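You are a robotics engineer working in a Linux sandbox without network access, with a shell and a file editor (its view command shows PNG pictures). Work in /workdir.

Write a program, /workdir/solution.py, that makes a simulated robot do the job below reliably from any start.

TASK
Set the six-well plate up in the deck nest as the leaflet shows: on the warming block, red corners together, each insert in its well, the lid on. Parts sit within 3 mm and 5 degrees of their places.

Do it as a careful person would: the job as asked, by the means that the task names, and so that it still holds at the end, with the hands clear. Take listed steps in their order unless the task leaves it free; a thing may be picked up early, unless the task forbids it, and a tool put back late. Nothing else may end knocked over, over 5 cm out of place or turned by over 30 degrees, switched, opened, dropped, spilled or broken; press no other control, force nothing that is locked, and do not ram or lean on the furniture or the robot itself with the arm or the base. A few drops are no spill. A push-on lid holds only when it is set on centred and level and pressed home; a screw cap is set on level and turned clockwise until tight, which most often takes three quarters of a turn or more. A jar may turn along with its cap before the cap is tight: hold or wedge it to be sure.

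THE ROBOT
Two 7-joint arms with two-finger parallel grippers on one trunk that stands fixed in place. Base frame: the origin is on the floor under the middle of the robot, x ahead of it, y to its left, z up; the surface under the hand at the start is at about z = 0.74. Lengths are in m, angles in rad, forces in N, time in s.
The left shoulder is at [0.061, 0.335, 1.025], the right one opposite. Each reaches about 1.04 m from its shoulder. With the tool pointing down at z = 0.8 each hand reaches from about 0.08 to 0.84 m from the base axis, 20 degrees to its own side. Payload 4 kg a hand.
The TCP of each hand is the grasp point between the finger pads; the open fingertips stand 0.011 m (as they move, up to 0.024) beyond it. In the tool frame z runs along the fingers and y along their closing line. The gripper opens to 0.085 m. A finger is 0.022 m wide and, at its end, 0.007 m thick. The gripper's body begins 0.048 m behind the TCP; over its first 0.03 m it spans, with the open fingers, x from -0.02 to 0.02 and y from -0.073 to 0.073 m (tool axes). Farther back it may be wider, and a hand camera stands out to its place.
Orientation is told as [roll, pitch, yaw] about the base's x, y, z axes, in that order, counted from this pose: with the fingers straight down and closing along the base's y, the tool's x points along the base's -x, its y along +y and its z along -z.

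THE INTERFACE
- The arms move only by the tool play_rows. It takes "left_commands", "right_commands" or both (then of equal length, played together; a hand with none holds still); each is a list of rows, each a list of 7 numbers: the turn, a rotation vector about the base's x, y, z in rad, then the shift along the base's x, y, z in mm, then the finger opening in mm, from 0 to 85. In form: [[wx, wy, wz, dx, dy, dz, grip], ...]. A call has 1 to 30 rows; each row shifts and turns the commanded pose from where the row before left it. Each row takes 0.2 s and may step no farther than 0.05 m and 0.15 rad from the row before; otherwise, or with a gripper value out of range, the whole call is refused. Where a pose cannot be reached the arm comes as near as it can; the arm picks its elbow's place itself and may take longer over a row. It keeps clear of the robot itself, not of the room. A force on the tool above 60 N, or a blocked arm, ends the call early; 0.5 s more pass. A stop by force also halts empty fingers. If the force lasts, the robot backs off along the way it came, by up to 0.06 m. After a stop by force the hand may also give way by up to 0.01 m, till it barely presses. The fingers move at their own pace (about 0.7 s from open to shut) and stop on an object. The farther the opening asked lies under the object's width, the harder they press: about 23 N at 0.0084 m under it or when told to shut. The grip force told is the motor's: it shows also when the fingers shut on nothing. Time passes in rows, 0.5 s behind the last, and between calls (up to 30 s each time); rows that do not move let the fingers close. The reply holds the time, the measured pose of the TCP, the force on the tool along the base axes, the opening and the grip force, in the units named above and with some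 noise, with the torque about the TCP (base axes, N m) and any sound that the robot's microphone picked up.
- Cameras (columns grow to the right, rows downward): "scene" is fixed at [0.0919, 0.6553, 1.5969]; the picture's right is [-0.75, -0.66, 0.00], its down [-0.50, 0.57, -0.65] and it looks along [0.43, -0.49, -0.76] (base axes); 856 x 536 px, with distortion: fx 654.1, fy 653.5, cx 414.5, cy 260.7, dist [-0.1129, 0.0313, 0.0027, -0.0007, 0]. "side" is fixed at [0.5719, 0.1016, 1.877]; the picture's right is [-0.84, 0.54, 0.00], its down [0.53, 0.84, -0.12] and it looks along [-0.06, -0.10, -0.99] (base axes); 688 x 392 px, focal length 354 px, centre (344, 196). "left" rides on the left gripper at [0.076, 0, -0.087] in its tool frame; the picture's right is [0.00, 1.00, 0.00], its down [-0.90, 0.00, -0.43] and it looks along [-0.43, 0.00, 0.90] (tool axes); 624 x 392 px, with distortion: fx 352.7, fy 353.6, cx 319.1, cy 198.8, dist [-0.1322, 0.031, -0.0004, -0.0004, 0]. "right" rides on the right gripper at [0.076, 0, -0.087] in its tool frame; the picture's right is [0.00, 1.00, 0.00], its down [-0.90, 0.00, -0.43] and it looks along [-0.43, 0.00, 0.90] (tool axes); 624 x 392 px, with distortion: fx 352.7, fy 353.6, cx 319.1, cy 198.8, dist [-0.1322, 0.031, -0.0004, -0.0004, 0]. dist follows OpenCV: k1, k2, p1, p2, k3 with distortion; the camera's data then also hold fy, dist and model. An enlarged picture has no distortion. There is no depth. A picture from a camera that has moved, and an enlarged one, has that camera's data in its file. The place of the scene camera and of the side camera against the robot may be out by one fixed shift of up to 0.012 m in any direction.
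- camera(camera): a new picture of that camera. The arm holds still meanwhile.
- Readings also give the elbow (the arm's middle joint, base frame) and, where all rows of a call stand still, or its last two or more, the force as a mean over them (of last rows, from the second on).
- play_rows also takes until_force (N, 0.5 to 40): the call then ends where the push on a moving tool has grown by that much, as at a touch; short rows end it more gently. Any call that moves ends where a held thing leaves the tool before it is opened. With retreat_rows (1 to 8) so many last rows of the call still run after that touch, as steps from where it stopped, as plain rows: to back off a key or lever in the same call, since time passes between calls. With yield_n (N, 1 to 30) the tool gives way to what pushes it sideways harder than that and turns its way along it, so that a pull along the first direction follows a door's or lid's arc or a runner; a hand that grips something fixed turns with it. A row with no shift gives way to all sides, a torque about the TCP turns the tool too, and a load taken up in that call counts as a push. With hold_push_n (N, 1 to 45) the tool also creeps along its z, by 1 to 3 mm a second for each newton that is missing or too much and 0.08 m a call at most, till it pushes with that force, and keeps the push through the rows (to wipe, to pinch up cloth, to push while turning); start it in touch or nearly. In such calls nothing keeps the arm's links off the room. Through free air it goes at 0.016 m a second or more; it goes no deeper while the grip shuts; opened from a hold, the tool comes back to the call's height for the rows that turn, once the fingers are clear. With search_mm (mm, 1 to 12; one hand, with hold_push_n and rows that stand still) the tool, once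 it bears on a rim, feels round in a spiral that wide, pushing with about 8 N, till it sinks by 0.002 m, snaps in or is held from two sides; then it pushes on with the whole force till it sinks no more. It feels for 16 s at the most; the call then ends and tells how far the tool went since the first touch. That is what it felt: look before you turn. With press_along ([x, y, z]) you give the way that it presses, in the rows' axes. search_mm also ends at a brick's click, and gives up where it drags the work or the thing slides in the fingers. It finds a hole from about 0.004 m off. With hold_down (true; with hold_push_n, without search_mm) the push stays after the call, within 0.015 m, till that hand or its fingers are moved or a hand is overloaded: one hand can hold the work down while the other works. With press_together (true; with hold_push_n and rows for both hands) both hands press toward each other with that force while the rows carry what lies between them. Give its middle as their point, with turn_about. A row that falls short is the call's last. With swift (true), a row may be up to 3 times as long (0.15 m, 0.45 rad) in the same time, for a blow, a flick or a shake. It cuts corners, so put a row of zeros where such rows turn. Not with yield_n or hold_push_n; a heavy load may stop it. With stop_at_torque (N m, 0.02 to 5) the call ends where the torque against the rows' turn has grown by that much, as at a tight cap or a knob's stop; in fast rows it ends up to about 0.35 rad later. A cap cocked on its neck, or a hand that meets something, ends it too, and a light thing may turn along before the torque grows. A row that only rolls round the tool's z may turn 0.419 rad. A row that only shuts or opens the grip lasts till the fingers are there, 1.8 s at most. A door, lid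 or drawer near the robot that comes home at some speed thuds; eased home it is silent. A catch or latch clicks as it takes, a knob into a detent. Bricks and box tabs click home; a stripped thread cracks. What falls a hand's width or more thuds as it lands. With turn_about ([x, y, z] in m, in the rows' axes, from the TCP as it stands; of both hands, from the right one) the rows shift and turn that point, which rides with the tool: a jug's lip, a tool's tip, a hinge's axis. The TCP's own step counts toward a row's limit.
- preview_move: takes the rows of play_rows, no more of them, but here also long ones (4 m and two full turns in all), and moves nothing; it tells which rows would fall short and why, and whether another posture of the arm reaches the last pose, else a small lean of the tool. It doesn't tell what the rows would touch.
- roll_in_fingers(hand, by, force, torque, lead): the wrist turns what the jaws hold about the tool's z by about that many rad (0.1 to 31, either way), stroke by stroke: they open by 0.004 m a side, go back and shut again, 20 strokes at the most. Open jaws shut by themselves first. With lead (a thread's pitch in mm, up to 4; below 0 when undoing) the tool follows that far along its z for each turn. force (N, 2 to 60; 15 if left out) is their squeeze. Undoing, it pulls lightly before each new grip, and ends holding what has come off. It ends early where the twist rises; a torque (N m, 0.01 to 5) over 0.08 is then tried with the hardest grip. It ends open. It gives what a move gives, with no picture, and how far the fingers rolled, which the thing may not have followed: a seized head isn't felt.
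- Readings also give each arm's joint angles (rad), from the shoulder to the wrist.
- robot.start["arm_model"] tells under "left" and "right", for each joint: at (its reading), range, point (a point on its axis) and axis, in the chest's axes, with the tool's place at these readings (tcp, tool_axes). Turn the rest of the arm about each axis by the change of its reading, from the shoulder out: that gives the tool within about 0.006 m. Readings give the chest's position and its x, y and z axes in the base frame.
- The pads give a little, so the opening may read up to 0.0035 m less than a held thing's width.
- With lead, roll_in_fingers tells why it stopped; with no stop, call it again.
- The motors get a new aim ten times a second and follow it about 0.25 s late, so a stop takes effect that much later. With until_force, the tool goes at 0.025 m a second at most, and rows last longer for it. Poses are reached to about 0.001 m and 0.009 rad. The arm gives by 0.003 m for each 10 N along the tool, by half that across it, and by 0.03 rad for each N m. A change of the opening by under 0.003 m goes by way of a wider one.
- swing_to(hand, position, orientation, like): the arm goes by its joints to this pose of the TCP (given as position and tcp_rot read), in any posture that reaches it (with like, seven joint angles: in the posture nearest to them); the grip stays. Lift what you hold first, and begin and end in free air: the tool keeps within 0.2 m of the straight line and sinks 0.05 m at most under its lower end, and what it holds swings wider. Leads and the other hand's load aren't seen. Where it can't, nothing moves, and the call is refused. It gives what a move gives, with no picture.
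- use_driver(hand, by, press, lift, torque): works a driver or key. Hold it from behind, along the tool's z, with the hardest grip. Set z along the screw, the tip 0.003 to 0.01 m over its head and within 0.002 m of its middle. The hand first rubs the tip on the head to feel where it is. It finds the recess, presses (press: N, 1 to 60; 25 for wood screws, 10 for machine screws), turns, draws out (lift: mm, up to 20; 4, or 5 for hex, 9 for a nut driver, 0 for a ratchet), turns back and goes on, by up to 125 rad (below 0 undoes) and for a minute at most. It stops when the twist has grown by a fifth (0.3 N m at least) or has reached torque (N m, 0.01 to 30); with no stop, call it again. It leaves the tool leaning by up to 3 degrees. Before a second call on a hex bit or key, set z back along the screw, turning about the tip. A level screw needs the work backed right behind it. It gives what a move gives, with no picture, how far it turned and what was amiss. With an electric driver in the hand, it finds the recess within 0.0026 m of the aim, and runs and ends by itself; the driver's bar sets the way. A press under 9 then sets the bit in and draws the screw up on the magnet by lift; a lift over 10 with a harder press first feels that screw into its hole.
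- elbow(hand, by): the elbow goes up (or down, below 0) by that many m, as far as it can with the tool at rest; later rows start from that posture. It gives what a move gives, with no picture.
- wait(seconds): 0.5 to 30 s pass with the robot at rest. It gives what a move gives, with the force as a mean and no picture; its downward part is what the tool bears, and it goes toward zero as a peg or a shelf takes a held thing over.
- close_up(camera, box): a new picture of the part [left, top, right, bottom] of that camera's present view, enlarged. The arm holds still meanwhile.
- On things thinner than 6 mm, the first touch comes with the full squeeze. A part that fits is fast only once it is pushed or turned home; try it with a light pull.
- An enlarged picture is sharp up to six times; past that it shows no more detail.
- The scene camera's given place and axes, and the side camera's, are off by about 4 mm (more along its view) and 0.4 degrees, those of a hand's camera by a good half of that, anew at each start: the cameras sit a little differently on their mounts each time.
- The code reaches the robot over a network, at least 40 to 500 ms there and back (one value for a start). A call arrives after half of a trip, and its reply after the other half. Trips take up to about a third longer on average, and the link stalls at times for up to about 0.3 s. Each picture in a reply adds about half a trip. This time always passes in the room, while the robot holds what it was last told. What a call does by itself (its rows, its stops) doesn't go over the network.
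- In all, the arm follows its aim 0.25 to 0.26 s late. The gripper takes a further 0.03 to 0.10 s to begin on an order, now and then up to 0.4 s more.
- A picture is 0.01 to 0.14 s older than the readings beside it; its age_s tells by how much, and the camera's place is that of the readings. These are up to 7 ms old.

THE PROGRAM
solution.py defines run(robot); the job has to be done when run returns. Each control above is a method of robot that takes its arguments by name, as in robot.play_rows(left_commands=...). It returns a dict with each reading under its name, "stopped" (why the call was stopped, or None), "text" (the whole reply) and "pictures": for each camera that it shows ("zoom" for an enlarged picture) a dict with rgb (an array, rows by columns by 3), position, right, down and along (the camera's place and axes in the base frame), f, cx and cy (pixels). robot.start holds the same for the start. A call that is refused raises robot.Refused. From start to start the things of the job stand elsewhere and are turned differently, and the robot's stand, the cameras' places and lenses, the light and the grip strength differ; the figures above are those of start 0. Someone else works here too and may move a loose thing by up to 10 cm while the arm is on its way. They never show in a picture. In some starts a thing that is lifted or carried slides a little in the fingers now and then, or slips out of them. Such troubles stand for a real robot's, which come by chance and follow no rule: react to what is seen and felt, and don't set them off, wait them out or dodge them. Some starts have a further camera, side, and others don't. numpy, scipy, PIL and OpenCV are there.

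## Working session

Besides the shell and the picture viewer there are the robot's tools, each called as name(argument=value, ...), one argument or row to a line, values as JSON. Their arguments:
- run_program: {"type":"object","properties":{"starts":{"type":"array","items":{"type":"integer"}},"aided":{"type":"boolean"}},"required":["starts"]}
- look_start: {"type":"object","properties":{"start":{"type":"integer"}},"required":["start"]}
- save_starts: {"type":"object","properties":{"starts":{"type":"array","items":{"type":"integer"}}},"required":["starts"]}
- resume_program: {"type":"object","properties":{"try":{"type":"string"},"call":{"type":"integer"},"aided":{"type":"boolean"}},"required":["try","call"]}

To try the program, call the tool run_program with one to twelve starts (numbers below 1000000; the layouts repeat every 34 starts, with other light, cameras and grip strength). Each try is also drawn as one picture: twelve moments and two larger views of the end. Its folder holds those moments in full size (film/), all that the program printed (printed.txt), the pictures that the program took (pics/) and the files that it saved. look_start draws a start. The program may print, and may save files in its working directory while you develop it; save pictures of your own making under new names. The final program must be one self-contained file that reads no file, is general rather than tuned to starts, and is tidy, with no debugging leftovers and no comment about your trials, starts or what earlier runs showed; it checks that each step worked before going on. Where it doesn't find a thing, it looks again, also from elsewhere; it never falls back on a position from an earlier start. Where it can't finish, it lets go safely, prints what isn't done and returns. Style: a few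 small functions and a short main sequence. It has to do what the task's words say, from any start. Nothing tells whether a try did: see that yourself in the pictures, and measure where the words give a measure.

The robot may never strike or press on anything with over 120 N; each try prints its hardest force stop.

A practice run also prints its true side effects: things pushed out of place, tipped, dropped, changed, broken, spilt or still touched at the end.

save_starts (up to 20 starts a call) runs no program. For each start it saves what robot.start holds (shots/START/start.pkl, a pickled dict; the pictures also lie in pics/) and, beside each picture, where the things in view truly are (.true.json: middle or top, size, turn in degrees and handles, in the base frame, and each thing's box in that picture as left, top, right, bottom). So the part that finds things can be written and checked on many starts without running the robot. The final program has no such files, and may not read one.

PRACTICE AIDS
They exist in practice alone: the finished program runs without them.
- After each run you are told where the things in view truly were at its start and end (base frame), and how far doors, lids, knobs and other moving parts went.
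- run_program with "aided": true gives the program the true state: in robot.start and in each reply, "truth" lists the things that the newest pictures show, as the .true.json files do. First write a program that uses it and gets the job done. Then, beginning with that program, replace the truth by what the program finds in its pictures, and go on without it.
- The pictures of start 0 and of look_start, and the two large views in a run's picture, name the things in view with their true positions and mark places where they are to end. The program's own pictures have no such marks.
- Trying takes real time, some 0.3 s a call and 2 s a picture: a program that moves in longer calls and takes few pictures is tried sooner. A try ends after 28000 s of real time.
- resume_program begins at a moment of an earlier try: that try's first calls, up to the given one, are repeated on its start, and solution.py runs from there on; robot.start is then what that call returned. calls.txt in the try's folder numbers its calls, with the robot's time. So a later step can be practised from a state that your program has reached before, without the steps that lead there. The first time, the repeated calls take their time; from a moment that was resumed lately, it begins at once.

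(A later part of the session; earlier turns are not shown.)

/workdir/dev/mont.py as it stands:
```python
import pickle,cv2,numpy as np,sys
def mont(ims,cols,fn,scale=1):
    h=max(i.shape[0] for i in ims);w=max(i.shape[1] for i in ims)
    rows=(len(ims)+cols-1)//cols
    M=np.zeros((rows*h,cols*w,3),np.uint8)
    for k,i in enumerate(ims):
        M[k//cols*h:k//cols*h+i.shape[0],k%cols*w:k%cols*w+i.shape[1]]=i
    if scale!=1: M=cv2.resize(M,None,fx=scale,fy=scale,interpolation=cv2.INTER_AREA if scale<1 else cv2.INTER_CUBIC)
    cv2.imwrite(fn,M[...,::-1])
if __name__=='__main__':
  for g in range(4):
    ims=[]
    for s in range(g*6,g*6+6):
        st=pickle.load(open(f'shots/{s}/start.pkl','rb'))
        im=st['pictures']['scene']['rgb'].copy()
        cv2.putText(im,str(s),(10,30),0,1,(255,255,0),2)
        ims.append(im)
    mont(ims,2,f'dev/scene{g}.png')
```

View /workdir/dev/scene0.png

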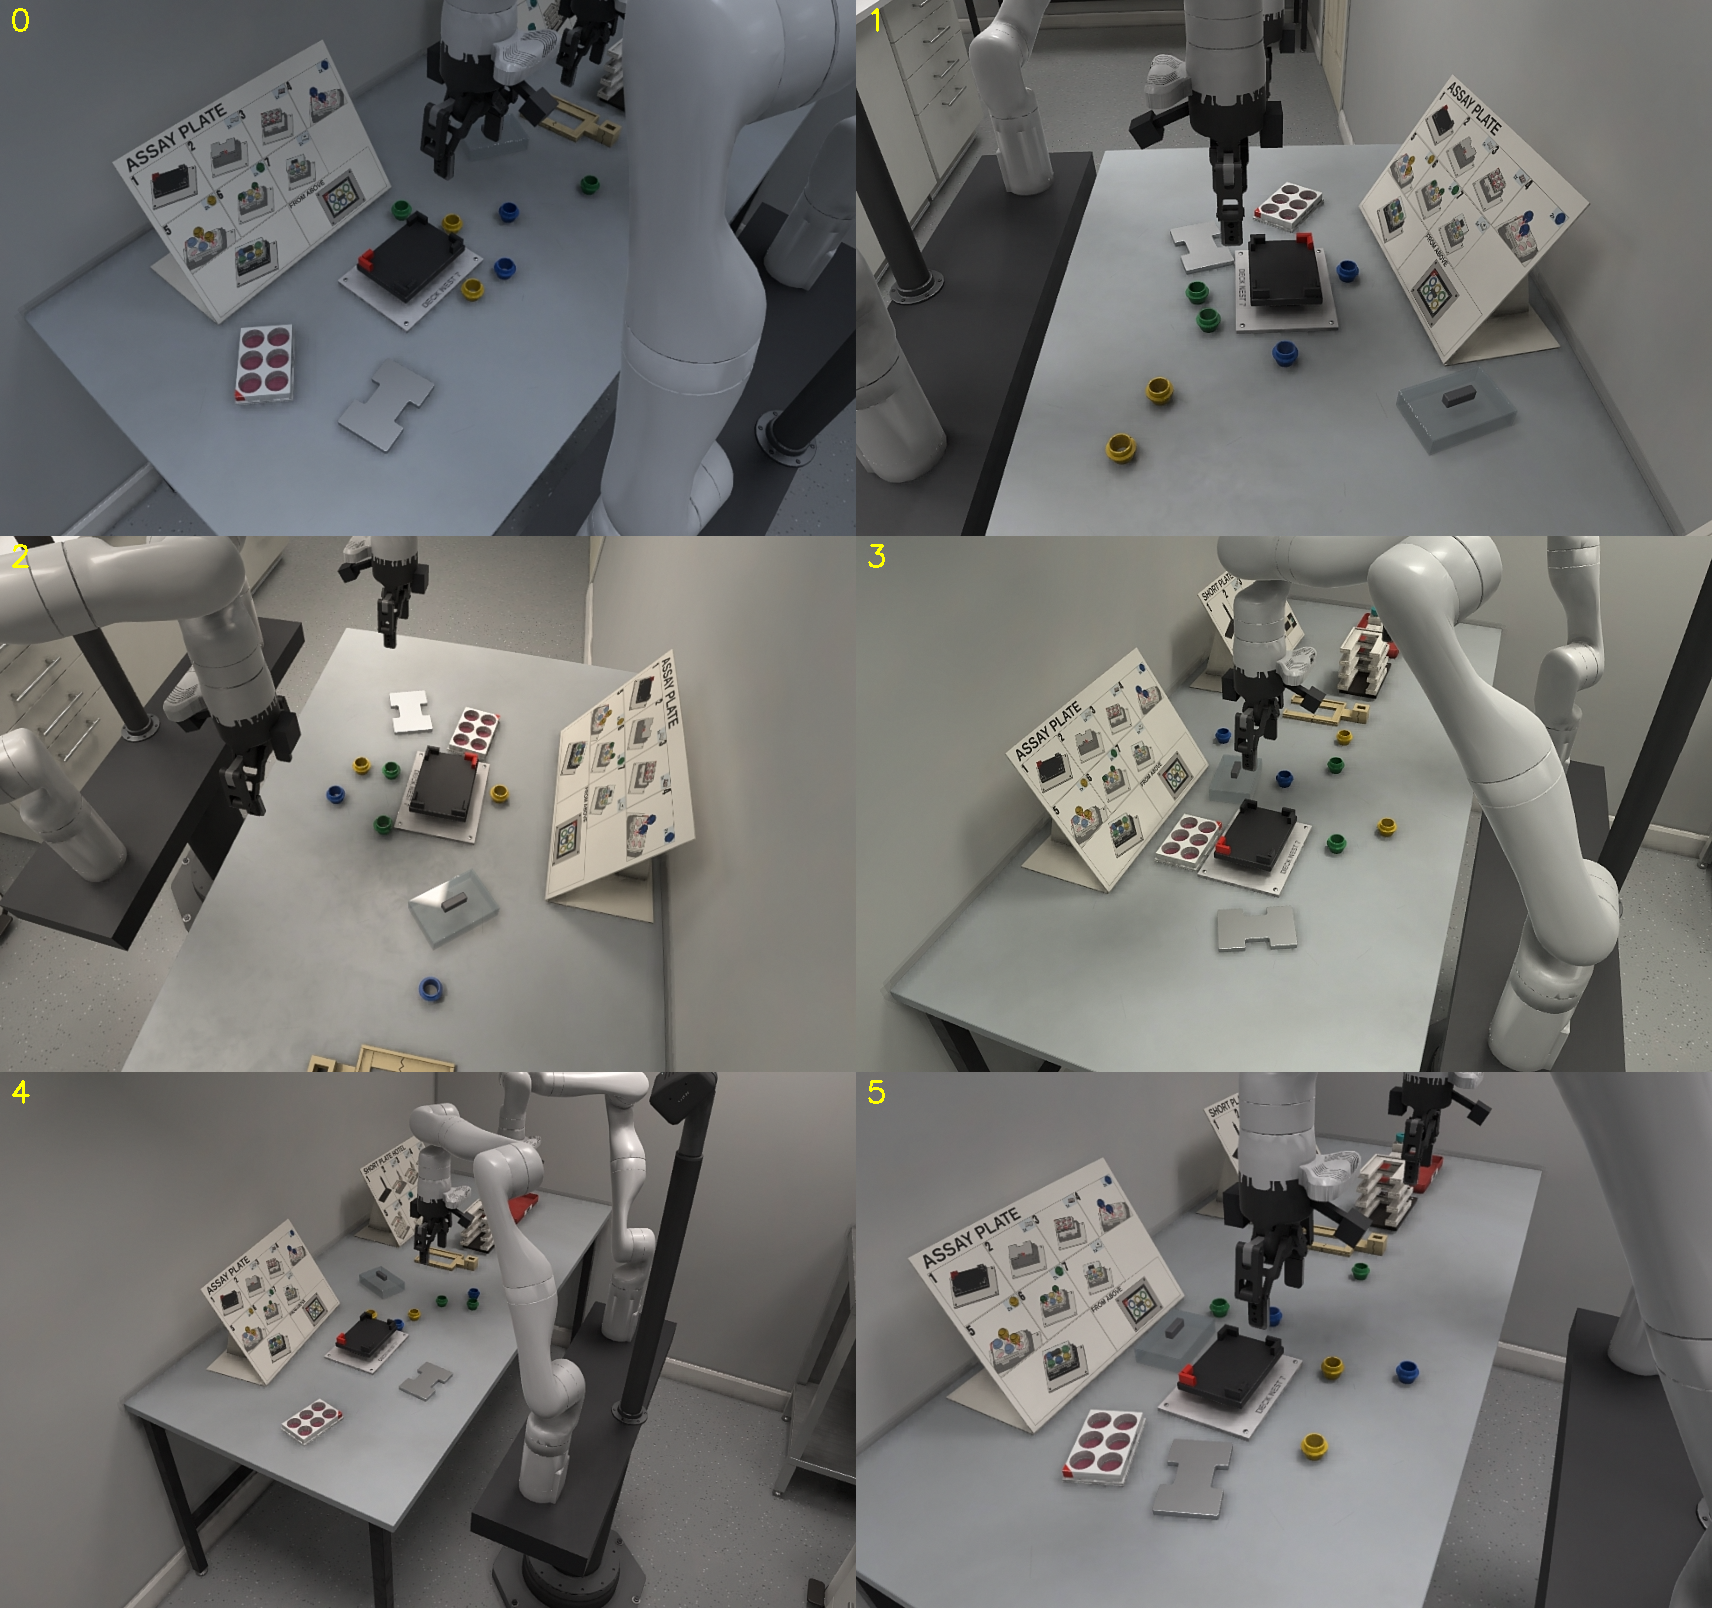

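```bash
cd /workdir; cat > solution.py <<'E'
import numpy as np, pickle, time
from scipy.spatial.transform import Rotation as Rot
R0=np.diag([-1.,1,-1])
def run(robot):
    S={'r':robot.start}
    n=[0]
    def save(r,name):
        pickle.dump(r,open(f'{name}.pkl','wb'))
    def move(hand,p,rpy=(0,0,0),grip=85):
        r=S['r']
        p0=np.array(r[hand+'_position']); q0=Rot.from_euler('xyz',r[hand+'_tcp_rot'])
        d=np.array(p)-p0; w=(Rot.from_euler('xyz',rpy)*q0.inv()).as_rotvec()
        k=int(max(np.linalg.norm(d)/0.04,np.linalg.norm(w)/0.13))+1
        rows=[list(w/k)+list(d/k*1000)+[grip]]*k
        t=time.time()
        S['r']=r=robot.play_rows(**{hand+'_commands':rows})
        print(time.time()-t,r['text'],list(r['pictures']),[k for k in r])
    save(robot.close_up(camera='scene',box=[110,40,400,320]),'leaf0')
    save(robot.close_up(camera='scene',box=[290,160,390,240]),'leaf1')
    save(robot.close_up(camera='scene',box=[330,195,490,335]),'nest0')
    move('left',[0.62,0.15,0.95])
    save(robot.camera(camera='left'),'l1')
    move('left',[0.66,0.15,0.98],(0,-0.5,0))
    save(robot.camera(camera='left'),'l2')
    save(robot.close_up(camera='left',box=[100,100,320,300]),'l2a')
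    save(robot.close_up(camera='left',box=[300,100,520,300]),'l2b')
    move('left',[0.56,0.12,0.88])
    save(robot.camera(camera='left'),'l3')
    r=robot.close_up(camera='left',box=[200,60,440,260]);save(r,'l3a')
    print(r['text'],{k:(v.shape if k=='rgb' else v) for k,v in r['pictures']['zoom'].items()})
    move('left',[0.6,0.40,0.86])
    save(robot.camera(camera='left'),'l4')
    move('left',[0.42,0.33,0.86])
    save(robot.camera(camera='left'),'l5')
    move('right',[0.66,-0.25,0.88])
    save(robot.camera(camera='right'),'r1')
    move('right',[0.48,-0.26,0.82])
    save(robot.camera(camera='right'),'r2')
E
```

```text
(no output)
```

run_program(
  starts=[0],
  aided=true,
)

```text
start 0: the program ran to its end; ended at 14 s after 20 calls; force stops 0; side effects: none; picture: runs/003_start0/film.png
truly, at the start (base frame, m): warming block middle [0.42, 0.334, 0.745], turned -82.0 degrees; six-well plate middle [0.604, 0.407, 0.75], turned -43.0 degrees; blue well insert middle [0.513, -0.095, 0.753], turned 131.0 degrees; yellow well insert middle [0.452, 0.092, 0.753], turned -159.0 degrees; green well insert middle [0.439, -0.26, 0.753], turned -6.0 degrees; green well insert middle [0.664, 0.03, 0.753], turned -92.0 degrees; blue well insert middle [0.439, 0.019, 0.753], turned -2.0 degrees; yellow well insert middle [0.571, -0.003, 0.753], turned 128.0 degrees; deep lid middle [0.668, -0.249, 0.764], turned 59.0 degrees; cracked shelf middle [0.574, -0.417, 0.757], turned -178.0 degrees; shelf middle [0.525, -0.621, 0.882], turned -90.0 degrees; new shelf middle [0.525, -0.621, 0.847], turned -90.0 degrees
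truly, at the end (base frame, m): warming block middle [0.42, 0.334, 0.745], turned -82.0 degrees; six-well plate middle [0.604, 0.407, 0.75], turned -43.0 degrees; blue well insert middle [0.513, -0.095, 0.753], turned 131.0 degrees; yellow well insert middle [0.452, 0.092, 0.753], turned -159.0 degrees; green well insert middle [0.439, -0.26, 0.753], turned -6.0 degrees; green well insert middle [0.664, 0.03, 0.753], turned -92.0 degrees; blue well insert middle [0.439, 0.019, 0.753], turned -2.0 degrees; yellow well insert middle [0.571, -0.003, 0.753], turned 128.0 degrees; deep lid middle [0.668, -0.249, 0.764], turned 59.0 degrees; cracked shelf middle [0.574, -0.417, 0.757], turned -178.0 degrees; shelf middle [0.525, -0.621, 0.812], turned -90.0 degrees; new shelf middle [0.525, -0.621, 0.847], turned -90.0 degrees; shelf middle [0.525, -0.621, 0.882], turned -90.0 degrees; shelf middle [0.525, -0.621, 0.777], turned -90.0 degrees; leaflet middle [0.818, 0.201, 0.873], turned -89.0 degrees
07977295 clock: 12.1
left_position: [0.4189, 0.3295, 0.8574]
left_tcp_rot: [0.002, 0.003, 0.004]
left_wrist_force: [0.6, 0.3, 1.0]
left_wrist_torque: [0.0, 0.03, 0.02]
left_finger_gap: 0.0854
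left_grasp_force: 0.1
left_joint angles: [-0.463, 0.483, -0.627, 2.053, 0.421, 0.737, 2.71]
left_elbow: [0.2287, 0.4247, 1.3983]
right_position: [0.6578, -0.2505, 0.8799]
right_tcp_rot: [0.002, 0.002, 0.002]
right_wrist_force: [0.5, 0.2, 0.6]
right_wrist_torque: [-0.06, 0.02, 0.0]
right_finger_gap: 0.0851
right_grasp_force: 0.0
right_joint angles: [-0.223, 0.993, -0.867, 1.096, 0.714, 1.337, 2.595]
right_elbow: [0.3993, -0.4154, 1.2597]
right joints allow a turn about the tool's z of: [6.283, -0.524]
chest position: [-0.0, -0.0, 1.0248]
chest axes: [[1.0, 0.0, 0.0], [0.0, 1.0, -0.0001], [0.0, 0.0001, 1.0]] [] ['stopped', 'text', 'clock', 'left_position', 'left_tcp_rot', 'left_wrist_force', 'left_wrist_torque', 'left_finger_gap', 'left_grasp_force', 'left_joint angles', 'left_elbow', 'right_position', 'right_tcp_rot', 'right_wrist_force', 'right_wrist_torque', 'right_finger_gap', 'right_grasp_force', 'right_joint angles', 'right_elbow', "right joints allow a turn about the tool's z of", 'chest position', 'chest axes', 'truth', 'pictures']
0.6355593204498291 clock: 13.8
left_position: [0.4189, 0.3294, 0.8573]
left_tcp_rot: [0.002, 0.003, 0.004]
left_wrist_force: [-0.7, 0.1, 0.1]
left_wrist_torque: [0.02, 0.0, 0.01]
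left_finger_gap: 0.0854
left_grasp_force: 0.1
left_joint angles: [-0.464, 0.485, -0.627, 2.051, 0.421, 0.737, 2.712]
left_elbow: [0.2287, 0.4247, 1.3983]
right_position: [0.4811, -0.259, 0.8207]
right_tcp_rot: [-0.002, -0.005, 0.0]
right_wrist_force: [0.0, -0.3, 0.5]
right_wrist_torque: [0.04, 0.01, -0.02]
right_finger_gap: 0.0851
right_grasp_force: 0.0
right_joint angles: [-0.396, 0.778, -0.878, 1.871, 0.785, 0.874, 2.26]
right_elbow: [0.3265, -0.4499, 1.3265]
right joints allow a turn about the tool's z of: [6.283, -1.047]
chest position: [-0.0, -0.0001, 1.0248]
chest axes: [[1.0, 0.0, 0.0], [0.0, 1.0, 0.0], [0.0, 0.0, 1.0]] [] ['stopped', 'text', 'clock', 'left_position', 'left_tcp_rot', 'left_wrist_force', 'left_wrist_torque', 'left_finger_gap', 'left_grasp_force', 'left_joint angles', 'left_elbow', 'right_position', 'right_tcp_rot', 'right_wrist_force', 'right_wrist_torque', 'right_finger_gap', 'right_grasp_force', 'right_joint angles', 'right_elbow', "right joints allow a turn about the tool's z of", 'chest position', 'chest axes', 'truth', 'pictures']
```

```bash
cd /workdir; ls -R runs/003_start0; cat runs/003_start0/calls.txt | cut -c1-200; head -60 runs/003_start0/printed.txt | cut -c1-600; grep -n "rgb" runs/003_start0/printed.txt | cut -c1-700
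```

```text
runs/003_start0:
calls.txt
film
film.png
l1.pkl
l2.pkl
l2a.pkl
l2b.pkl
l3.pkl
l3a.pkl
l4.pkl
l5.pkl
leaf0.pkl
leaf1.pkl
nest0.pkl
pics
printed.txt
r1.pkl
r2.pkl
solution.py

runs/003_start0/film:
00_0s.png
01_0s.png
02_6s.png
03_6s.png
04_6s.png
05_6s.png
06_12s.png
07_12s.png
08_12s.png
09_12s.png
10_14s.png
11_14s.png

runs/003_start0/pics:
000_left.json
000_left.png
000_right.json
000_right.png
000_scene.json
000_scene.png
000_side.json
000_side.png
001_zoom.json
001_zoom.png
002_zoom.json
002_zoom.png
003_zoom.json
003_zoom.png
005_left.json
005_left.png
007_left.json
007_left.png
008_zoom.json
008_zoom.png
009_zoom.json
009_zoom.png
012_left.json
012_left.png
013_zoom.json
013_zoom.png
015_left.json
015_left.png
017_left.json
017_left.png
020_right.json
020_right.png
022_right.json
022_right.png
1 0.1 s close_up
2 0.3 s close_up
3 0.4 s close_up
4 2.5 s play_rows
5 2.5 s camera
6 4.0 s play_rows
7 4.1 s camera
8 4.2 s close_up
9 4.4 s close_up
10 6.0 s play_rows
11 6.0 s camera
12 6.2 s close_up
13 8.4 s play_rows
14 8.5 s camera
15 10.1 s play_rows
16 10.2 s camera
17 12.1 s play_rows
18 12.1 s camera
19 13.8 s play_rows
20 13.9 s camera
0.7855801582336426 clock: 2.5
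left_position: [0.6199, 0.15, 0.9488]
left_tcp_rot: [0.0, 0.002, 0.0]
left_wrist_force: [-0.3, -0.6, 1.2]
left_wrist_torque: [0.04, 0.03, -0.02]
left_finger_gap: 0.0854
left_grasp_force: 0.1
left_joint angles: [0.166, 0.766, -0.311, 1.068, 0.218, 1.34, 2.697]
left_elbow: [0.3468, 0.2854, 1.3306]
right_position: [0.4921, -0.2308, 1.0051]
right_tcp_rot: [0.0, -0.002, 0.0]
right_wrist_force: [-0.1, 0.3, 0.0]
right_wrist_torque: [0.01, 0.0, 0.0]
right_finger_gap: 0.0851
right_grasp_force: 0.0
right_joint angles: [-0.431, 0.569, -1.07, 1.531, 0.508, 1.344, 2.452]
right_elbow: [0.2564, -0.4305, 1.3824]
left joints allow a turn about the tool's z of: [0.524, -6.283]
chest position: [-0.0001, -0.0001, 1.0248]
chest axes: [[1.0, 0.0, 0.0001], [0.0, 1.0, 0.0], [-0.0001, 0.0, 1.0]] [] ['stopped', 'text', 'clock', 'left_position', 'left_tcp_rot', 'left_wrist_force', 'left_wrist_torque', 'left_finger_gap', 'left_grasp_force', 'left_joint angles', 'left_elbow', 'right_position', 'right_tcp_rot', 'right_wrist_force', 'right_wrist_torque', 'right_finger_gap', 'right_grasp_force', 'right_joint angles', 'right_elbow', "left joints allow a turn about the tool's z of", 'chest position', 'chest axes', 'truth', 'pictures']
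0.6244223117828369 clock: 4.0
left_position: [0.6607, 0.1497, 0.98]
left_tcp_rot: [0.0, -0.501, 0.004]
left_wrist_force: [-0.5, -0.4, -0.2]
left_wrist_torque: [-0.01, 0.03, -0.02]
left_finger_gap: 0.0854
left_grasp_force: 0.0
left_joint angles: [0.251, 0.522, -0.195, 1.517, 0.459, 0.689, 2.443]
left_elbow: [0.2619, 0.2827, 1.3904]
right_position: [0.4922, -0.2307, 1.005]
right_tcp_rot: [0.0, 0.0, 0.0]
right_wrist_force: [-0.6, -0.1, 0.8]
right_wrist_torque: [0.0, 0.01, 0.0]
right_finger_gap: 0.0851
right_grasp_force: 0.0
right_joint angles: [-0.431, 0.571, -1.07, 1.531, 0.508, 1.344, 2.452]
right_elbow: [0.2584, -0.4309, 1.3827]
left joints allow a turn about the tool's z of: [0.873, -6.283]
chest position: [-0.0, -0.0001, 1.0248]
chest axes: [[1.0, 0.0, 0.0], [0.0, 1.0, 0.0], [0.0, 0.0, 1.0]] [] ['stopped', 'text', 'clock', 'left_position', 'left_tcp_rot', 'left_wrist_force', 'left_wrist_torque', 'left_finger_gap', 'left_grasp_force', 'left_joint angles', 'left_elbow', 'right_position', 'right_tcp_rot', 'right_wrist_force', 'right_wrist_torque', 'right_finger_gap', 'right_grasp_force', 'right_joint angles', 'right_elbow', "left joints allow a turn about the tool's z of", 'chest position', 'chest axes', 'truth', 'pictures']
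0.6650302410125732 clock: 6.0
left_position: [0.5592, 0.1199, 0.8808]
left_tcp_rot: [-0.004, -0.004, -0.003]
left_wrist_force: [0.2, 0.0, -0.1]
left_wrist_torque: [0.0, 0.02, -0.02]
left_finger_gap: 0.0854
left_grasp_force: 0.0
left_joint angles: [0.22, 0.719, -0.307, 1.398, 0.229, 1.054, 2.576]
left_elbow: [0.3308, 0.2768, 1.3413]
right_position: [0.4922, -0.2308, 1.0051]
right_tcp_rot: [0.0, -0.002, 0.0]
right_wrist_force: [0.6, 0.2, -0.9]
right_wrist_torque: [0.01, -0.01, 0.01]
right_finger_gap: 0.0851
right_grasp_force: 0.0
right_joint angles: [-0.431, 0.569, -1.07, 1.531, 0.508, 1.344, 2.452]
right_elbow: [0.2569, -0.4318, 1.3799]
left joints allow a turn about the tool's z of: [1.047, -6.283]
chest position: [-0.0, -0.0001, 1.0248]
chest axes: [[1.0, 0.0, 0.0], [0.0, 1.0, 0.0], [0.0, 0.0, 1.0]] [] ['stopped', 'text', 'clock', 'left_position', 'left_tcp_rot', 'left_wrist_force', 'left_wrist_torque', 'left_finger_gap', 'left_grasp_force', 'left_joint angles', 'left_elbow', 'right_position', 'right_tcp_rot', 'right_wrist_force', 'right_wrist_torque', 'right_finger_gap', 'right_grasp_force', 'right_joint angles', 'right_elbow', "left joints allow a turn about the tool's z of", 'chest position', 'chest axes', 'truth', 'pictures']
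61:1.89 times; it has an f, cx and cy of its own {'position': array([0.4826, 0.1204, 0.9671]), 'right': array([ 0.0047,  1.    , -0.0051]), 'down': array([ 0.9019, -0.002 ,  0.4319]), 'along': array([ 0.4319, -0.0066, -0.9019]), 'f': 665.2, 'cx': 310.0, 'cy': 270.7, 'age_s': 0.035, 'rgb': (388, 624, 3)}
```

```bash
cd /workdir; python3 - <<'E'
import sys; sys.path.insert(0,'dev')
from mont import *
d='runs/003_start0/pics/'
L=lambda n: cv2.imread(d+n+'.png')[...,::-1]
for n in ['001_zoom','002_zoom','003_zoom','008_zoom','013_zoom']: print(L(n).shape, open(d+n+'.json').read())
mont([L(n) for n in ['001_zoom','002_zoom','003_zoom']],2,'dev/a.png')
mont([L(n) for n in ['005_left','007_left','008_zoom','009_zoom','012_left','013_zoom','015_left','017_left','020_right','022_right']],3,'dev/b.png')
E
```

```text
(537, 856, 3) {"position": [0.0919, 0.6553, 1.5969], "right": [-0.7517, -0.6595, 0.0], "down": [-0.5002, 0.5702, -0.6517], "along": [0.4298, -0.4899, -0.7585], "f": 1207.7, "cx": 733.2, "cy": 424.9, "age_s": 0.054}
(537, 856, 3) {"position": [0.0919, 0.6553, 1.5969], "right": [-0.7517, -0.6595, 0.0], "down": [-0.5002, 0.5702, -0.6517], "along": [0.4298, -0.4899, -0.7585], "f": 4336.9, "cx": 924.9, "cy": 673.8, "age_s": 0.071}
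(537, 856, 3) {"position": [0.0919, 0.6553, 1.5969], "right": [-0.7517, -0.6595, 0.0], "down": [-0.5002, 0.5702, -0.6517], "along": [0.4298, -0.4899, -0.7585], "f": 2497.6, "cx": 445.1, "cy": 252.0, "age_s": 0.088}
(388, 624, 3) {"position": [0.5511, 0.1492, 1.02], "right": [-0.0018, 1.0, -0.001], "down": [0.5856, 0.0018, 0.8106], "along": [0.8106, 0.0008, -0.5856], "f": 645.0, "cx": 524.4, "cy": 191.6, "age_s": 0.049}
(388, 624, 3) {"position": [0.4826, 0.1204, 0.9671], "right": [0.0047, 1.0, -0.0051], "down": [0.9019, -0.002, 0.4319], "along": [0.4319, -0.0066, -0.9019], "f": 665.2, "cx": 310.0, "cy": 270.7, "age_s": 0.035}
```

View /workdir/dev/a.png

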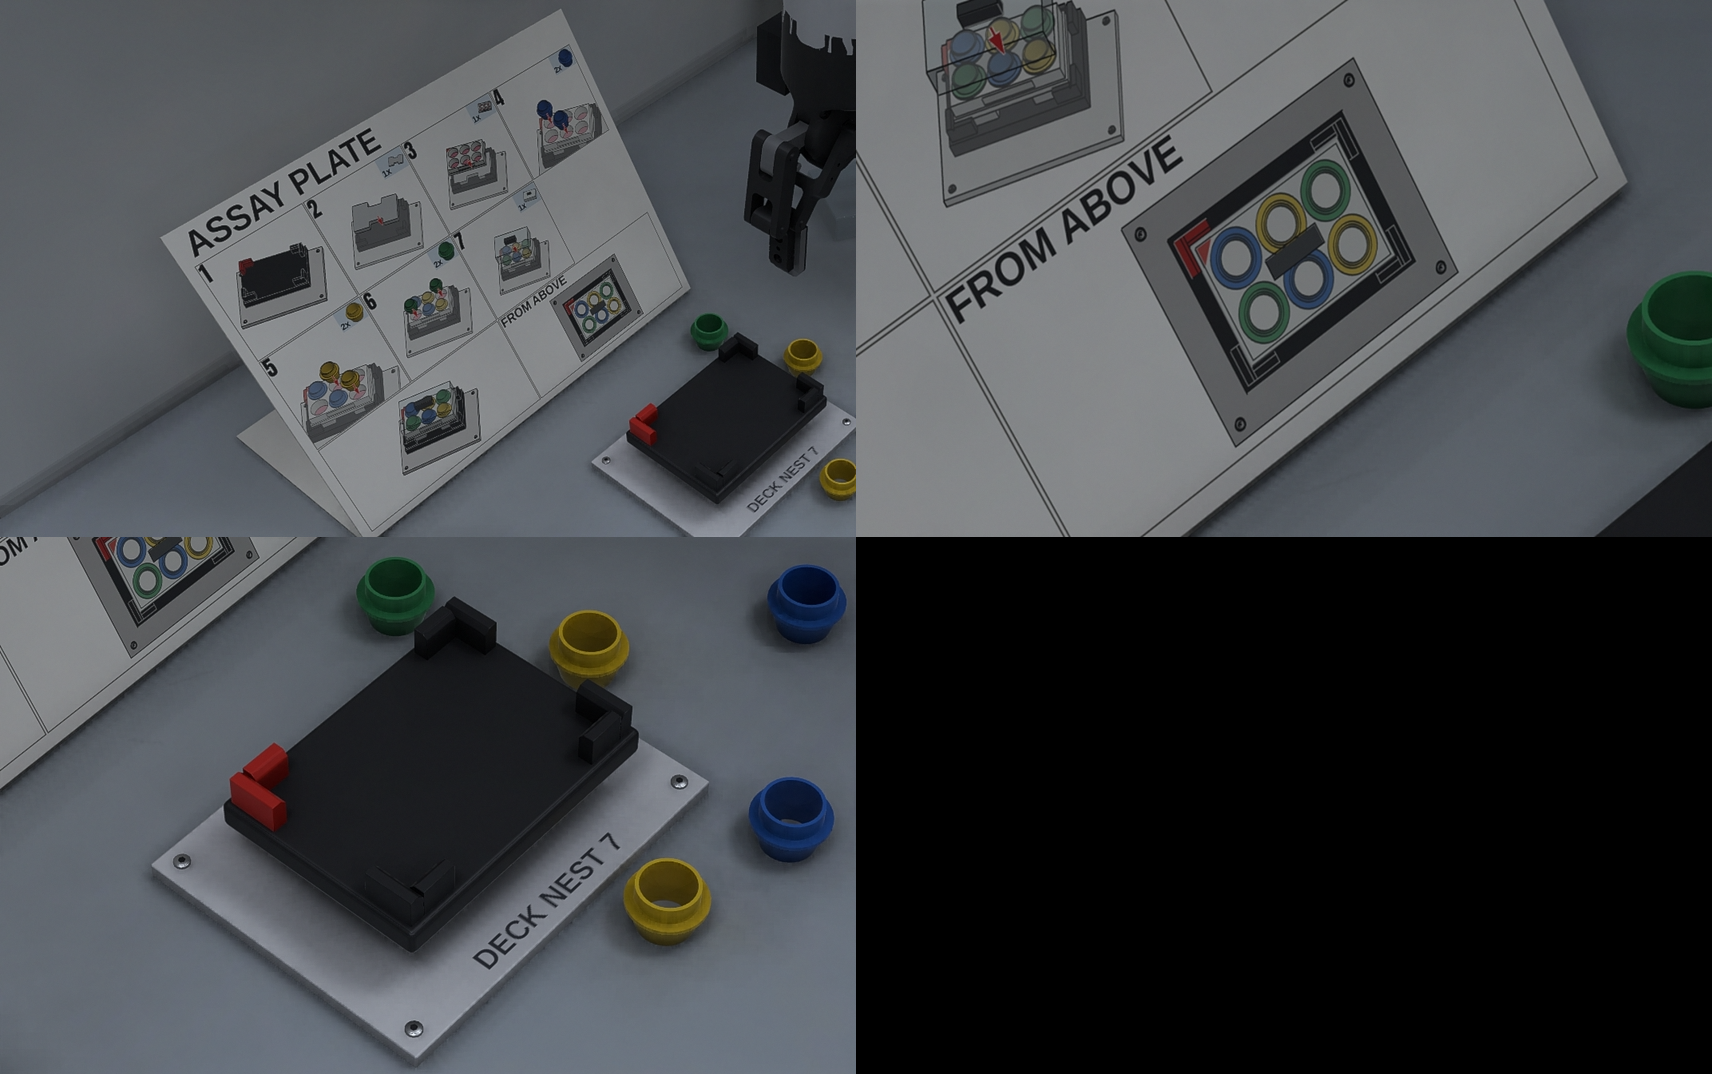

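View /workdir/dev/b.png

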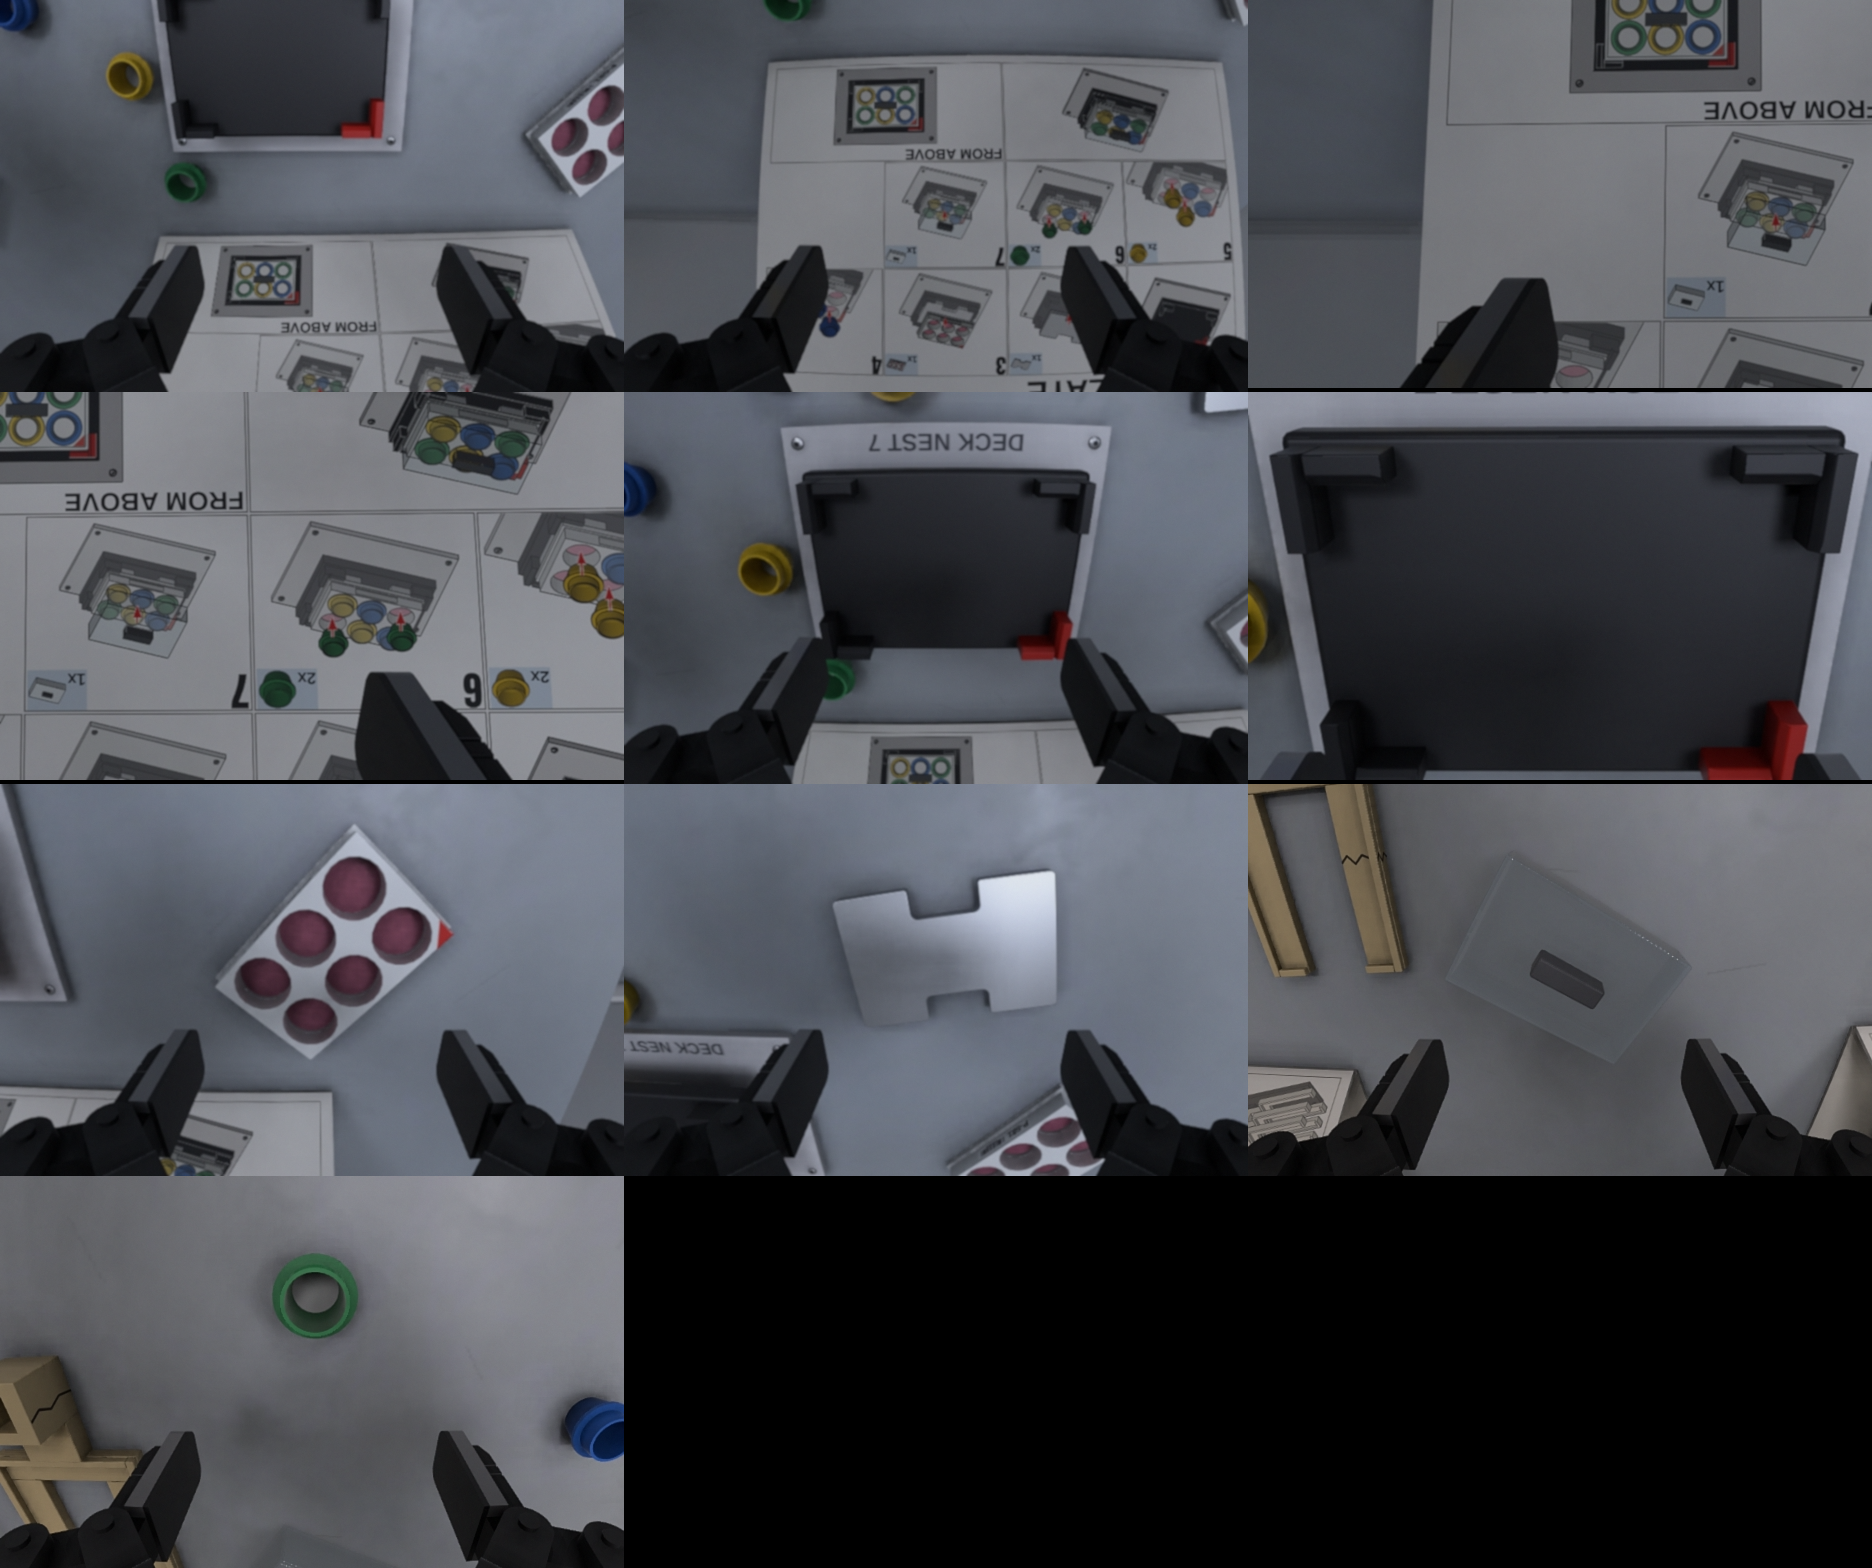

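View /workdir/runs/003_start0/film.png

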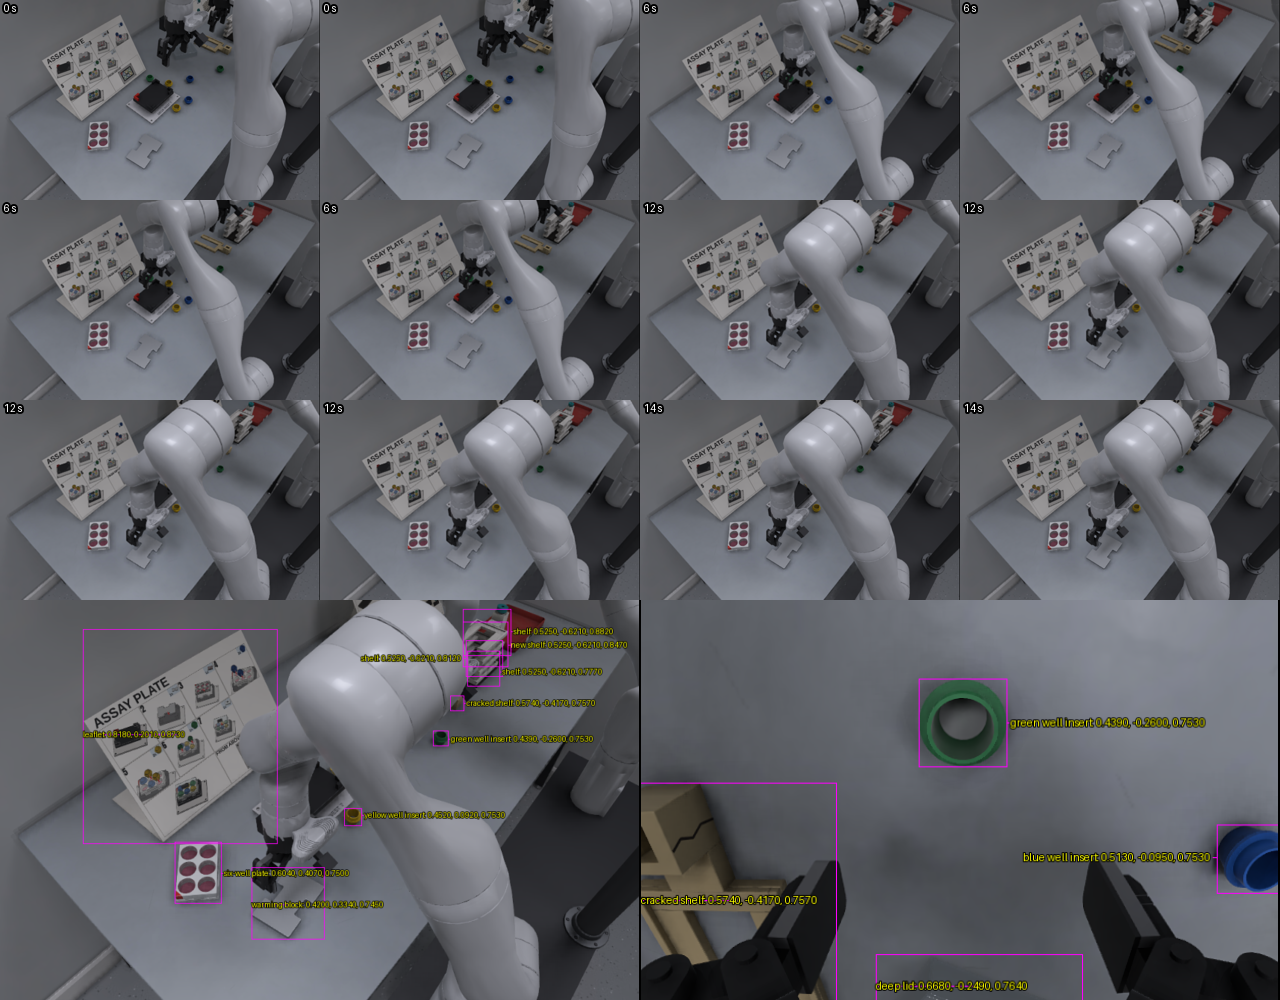

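```bash
cd /workdir; cat > dev/geo.py <<'E'
import numpy as np, cv2, pickle, json
def proj(pic,P):
    P=np.asarray(P,float)-pic['position']
    z=P@pic['along']; x=P@pic['right']/z; y=P@pic['down']/z
    if 'dist' in pic:
        k1,k2,p1,p2,k3=pic['dist']; r2=x*x+y*y; g=1+k1*r2+k2*r2*r2+k3*r2**3
        x,y=x*g+2*p1*x*y+p2*(r2+2*x*x), y*g+p1*(r2+2*y*y)+2*p2*x*y
    return np.stack([x*pic['f']+pic['cx'],y*pic.get('fy',pic['f'])+pic['cy']],-1)
def ray(pic,uv):
    uv=np.asarray(uv,float)
    K=np.array([[pic['f'],0,pic['cx']],[0,pic.get('fy',pic['f']),pic['cy']],[0,0,1]])
    n=cv2.undistortPoints(uv.reshape(-1,1,2),K,np.array(pic.get('dist',[0,0,0,0,0]),float)).reshape(uv.shape)
    return n[...,:1]*pic['right']+n[...,1:]*pic['down']+pic['along']
def hit(pic,uv,z):
    d=ray(pic,uv); return pic['position']+d*((z-pic['position'][2])/d[...,2:])
def ortho(pic,z,x0,x1,y0,y1,res):
    xs=np.arange(x1,x0,-res); ys=np.arange(y1,y0,-res)
    X,Y=np.meshgrid(xs,ys,indexing='ij')
    uv=proj(pic,np.stack([X,Y,np.full_like(X,z)],-1)).astype(np.float32)
    return cv2.remap(pic['rgb'],uv[...,0],uv[...,1],cv2.INTER_CUBIC)
def loadpic(fn):
    d=json.load(open(fn+'.json'))
    d={k:(np.array(v) if isinstance(v,list) else v) for k,v in d.items()}
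    d['rgb']=np.ascontiguousarray(cv2.imread(fn+'.png')[...,::-1]); return d
def truth(s):
    T={}
    for c in ['scene','left','right','side']:
        d=json.load(open(f'/workdir/shots/{s}/pics/000_{c}.true.json'))
        for t in d['things']: T[(t['name'],tuple(t['centre']))]=t
    return list(T.values())
E
python3 - <<'E'
import sys; sys.path.insert(0,'dev')
from mont import *; from geo import *
ims=[]
for s in range(24):
    st=pickle.load(open(f'shots/{s}/start.pkl','rb'))
    im=ortho(st['pictures']['side'],0.75,0.2,1.05,-0.7,0.6,0.0028)
    cv2.putText(im,str(s),(10,30),0,1,(255,255,0),2)
    ims.append(im)
    L=np.array([.061,.335]);Rr=np.array([.061,-.335])
    print(s,' '.join(f"{t['name'][:3]} {np.linalg.norm(t['centre'][:2]-L):.2f}/{np.linalg.norm(t['centre'][:2]-Rr):.2f}" for t in truth(s) if 'shelf' not in t['name']))
    for t in truth(s):
        if t['name']=='leaflet': print(t)
mont(ims,4,'dev/a.png')
E
```

```text
0 war 0.36/0.76 six 0.55/0.92 blu 0.62/0.51 yel 0.46/0.58 gre 0.70/0.39 gre 0.68/0.70 blu 0.49/0.52 yel 0.61/0.61 dee 0.84/0.61
1 war 0.44/0.56 six 0.54/0.75 blu 0.70/0.69 yel 0.66/0.33 gre 0.52/0.46 gre 0.59/0.44 blu 0.72/0.51 yel 0.73/0.28 dee 0.95/0.71 lea 0.85/0.86
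{'name': 'leaflet', 'centre': [0.846, 0.01, 0.873], 'size': [0.42, 0.193, 0.265], 'yaw': -82.0, 'tilt': 0, 'foot_top_z': [0.74, 1.005], 'box': [217, 0, 421, 107]}
2 war 0.50/0.71 six 0.66/0.80 blu 0.57/0.46 yel 0.79/0.78 gre 0.69/0.54 gre 0.59/0.59 blu 1.00/0.66 yel 0.54/0.53 dee 0.90/0.67
3 war 0.44/0.73 six 0.67/0.76 blu 0.93/0.71 yel 0.82/0.44 gre 0.72/0.44 gre 0.48/0.50 blu 0.71/0.55 yel 0.49/0.39 dee 0.76/0.65 lea 0.85/0.89
{'name': 'leaflet', 'centre': [0.859, 0.052, 0.873], 'size': [0.42, 0.193, 0.265], 'yaw': -91.0, 'tilt': 0, 'foot_top_z': [0.74, 1.005], 'box': [236, 0, 451, 109]}
4 war 0.44/0.60 six 0.56/0.92 blu 0.78/0.45 yel 0.71/0.59 gre 0.72/0.43 gre 0.76/0.53 blu 0.68/0.64 yel 0.77/0.72 dee 0.92/0.74
5 war 0.57/0.78 six 0.71/0.89 blu 0.57/0.42 yel 0.49/0.61 gre 0.90/0.53 gre 0.87/0.74 blu 0.80/0.64 yel 0.62/0.54 dee 0.83/0.80
6 war 0.26/0.66 six 0.43/0.80 blu 0.51/0.45 yel 0.69/0.69 gre 0.73/0.59 gre 0.58/0.49 blu 0.68/0.40 yel 0.64/0.79 dee 0.84/0.59 lea 0.85/0.91
{'name': 'leaflet', 'centre': [0.873, 0.075, 0.873], 'size': [0.42, 0.193, 0.265], 'yaw': -90.0, 'tilt': 0, 'foot_top_z': [0.74, 1.005], 'box': [426, 0, 614, 198]}
7 war 0.37/0.59 six 0.61/0.89 blu 0.72/0.51 yel 0.80/0.53 gre 0.79/0.67 gre 0.90/0.69 blu 0.76/0.72 yel 0.66/0.84 dee 0.66/0.59
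8 war 0.51/0.88 six 0.43/0.59 blu 0.82/0.60 yel 0.82/0.67 gre 0.70/0.57 gre 0.57/0.54 blu 0.63/0.82 yel 0.55/0.76 dee 0.76/0.43 lea 0.83/0.96
{'name': 'leaflet', 'centre': [0.877, 0.162, 0.873], 'size': [0.42, 0.193, 0.265], 'yaw': -91.0, 'tilt': 0, 'foot_top_z': [0.74, 1.005], 'box': [191, 0, 419, 129]}
9 war 0.46/0.83 six 0.63/0.92 blu 0.70/0.71 yel 0.54/0.36 gre 0.42/0.55 gre 0.61/0.45 blu 0.70/0.43 yel 0.45/0.62 dee 0.77/0.53
10 war 0.31/0.67 six 0.64/0.98 blu 0.56/0.32 yel 0.56/0.41 gre 0.69/0.73 gre 0.49/0.53 blu 0.78/0.48 yel 0.81/0.55 dee 0.75/0.60
11 war 0.47/0.82 six 0.64/0.90 blu 0.77/0.76 yel 0.80/0.55 gre 0.82/0.47 gre 0.90/0.61 blu 0.64/0.33 yel 0.47/0.65 dee 0.49/0.49
12 war 0.45/0.55 six 0.59/0.78 blu 0.82/0.45 yel 0.88/0.64 gre 0.81/0.74 gre 0.78/0.58 blu 0.57/0.43 yel 0.57/0.55 dee 0.95/0.59
13 war 0.37/0.66 six 0.56/0.77 blu 0.75/0.44 yel 0.77/0.56 gre 0.59/0.39 gre 0.87/0.53 blu 0.68/0.47 yel 0.55/0.50 dee 0.95/0.66 lea 0.88/0.86
{'name': 'leaflet', 'centre': [0.864, -0.03, 0.873], 'size': [0.42, 0.193, 0.265], 'yaw': -90.0, 'tilt': 0, 'foot_top_z': [0.74, 1.005], 'box': [239, 0, 435, 87]}
14 war 0.49/0.69 six 0.66/0.84 blu 0.53/0.55 yel 0.71/0.78 gre 0.85/0.40 gre 0.82/0.69 blu 0.51/0.45 yel 0.78/0.57 dee 0.93/0.68 lea 0.92/0.92
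{'name': 'leaflet', 'centre': [0.918, -0.011, 0.873], 'size': [0.42, 0.193, 0.265], 'yaw': -88.0, 'tilt': 0, 'foot_top_z': [0.74, 1.005], 'box': [121, 0, 327, 124]}
15 war 0.29/0.65 six 0.48/0.81 blu 0.75/0.63 yel 0.73/0.32 gre 0.67/0.75 gre 0.48/0.45 blu 0.67/0.57 yel 0.43/0.55 dee 0.81/0.56
16 war 0.36/0.60 six 0.58/0.76 blu 0.76/0.71 yel 0.77/0.58 gre 0.51/0.46 gre 0.64/0.27 blu 0.80/0.48 yel 0.58/0.35 dee 0.93/0.62
17 war 0.47/0.79 six 0.64/0.90 blu 0.62/0.59 yel 0.82/0.79 gre 0.71/0.64 gre 0.52/0.56 blu 0.89/0.77 yel 0.63/0.51 dee 0.88/0.65
18 war 0.40/0.66 six 0.58/0.90 blu 0.67/0.54 yel 0.51/0.37 gre 0.74/0.75 gre 0.77/0.42 blu 0.68/0.84 yel 0.76/0.71 dee 0.90/0.68
19 war 0.40/0.65 six 0.65/0.87 blu 0.93/0.72 yel 0.70/0.59 gre 0.68/0.45 gre 0.85/0.72 blu 0.66/0.51 yel 0.54/0.58 dee 1.01/0.84
20 war 0.49/0.75 six 0.71/0.91 blu 0.74/0.60 yel 0.83/0.80 gre 0.54/0.64 gre 0.96/0.64 blu 0.68/0.48 yel 0.58/0.73 dee 0.88/0.68
21 war 0.63/0.94 six 0.70/0.83 blu 0.62/0.47 yel 0.80/0.43 gre 0.75/0.77 gre 0.76/0.47 blu 0.70/0.48 yel 0.49/0.62 dee 0.79/0.67
22 war 0.32/0.70 six 0.60/0.88 blu 0.74/0.62 yel 0.69/0.79 gre 0.44/0.43 gre 0.80/0.73 blu 0.47/0.59 yel 0.61/0.49 dee 0.89/0.68 lea 0.89/0.94
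{'name': 'leaflet', 'centre': [0.914, 0.07, 0.873], 'size': [0.42, 0.193, 0.265], 'yaw': -90.0, 'tilt': 0, 'foot_top_z': [0.74, 1.005], 'box': [257, 0, 422, 80]}
23 war 0.47/0.67 six 0.66/0.86 blu 0.76/0.53 yel 0.80/0.50 gre 0.77/0.78 gre 0.56/0.56 blu 0.90/0.51 yel 0.74/0.57 dee 0.89/0.68
```

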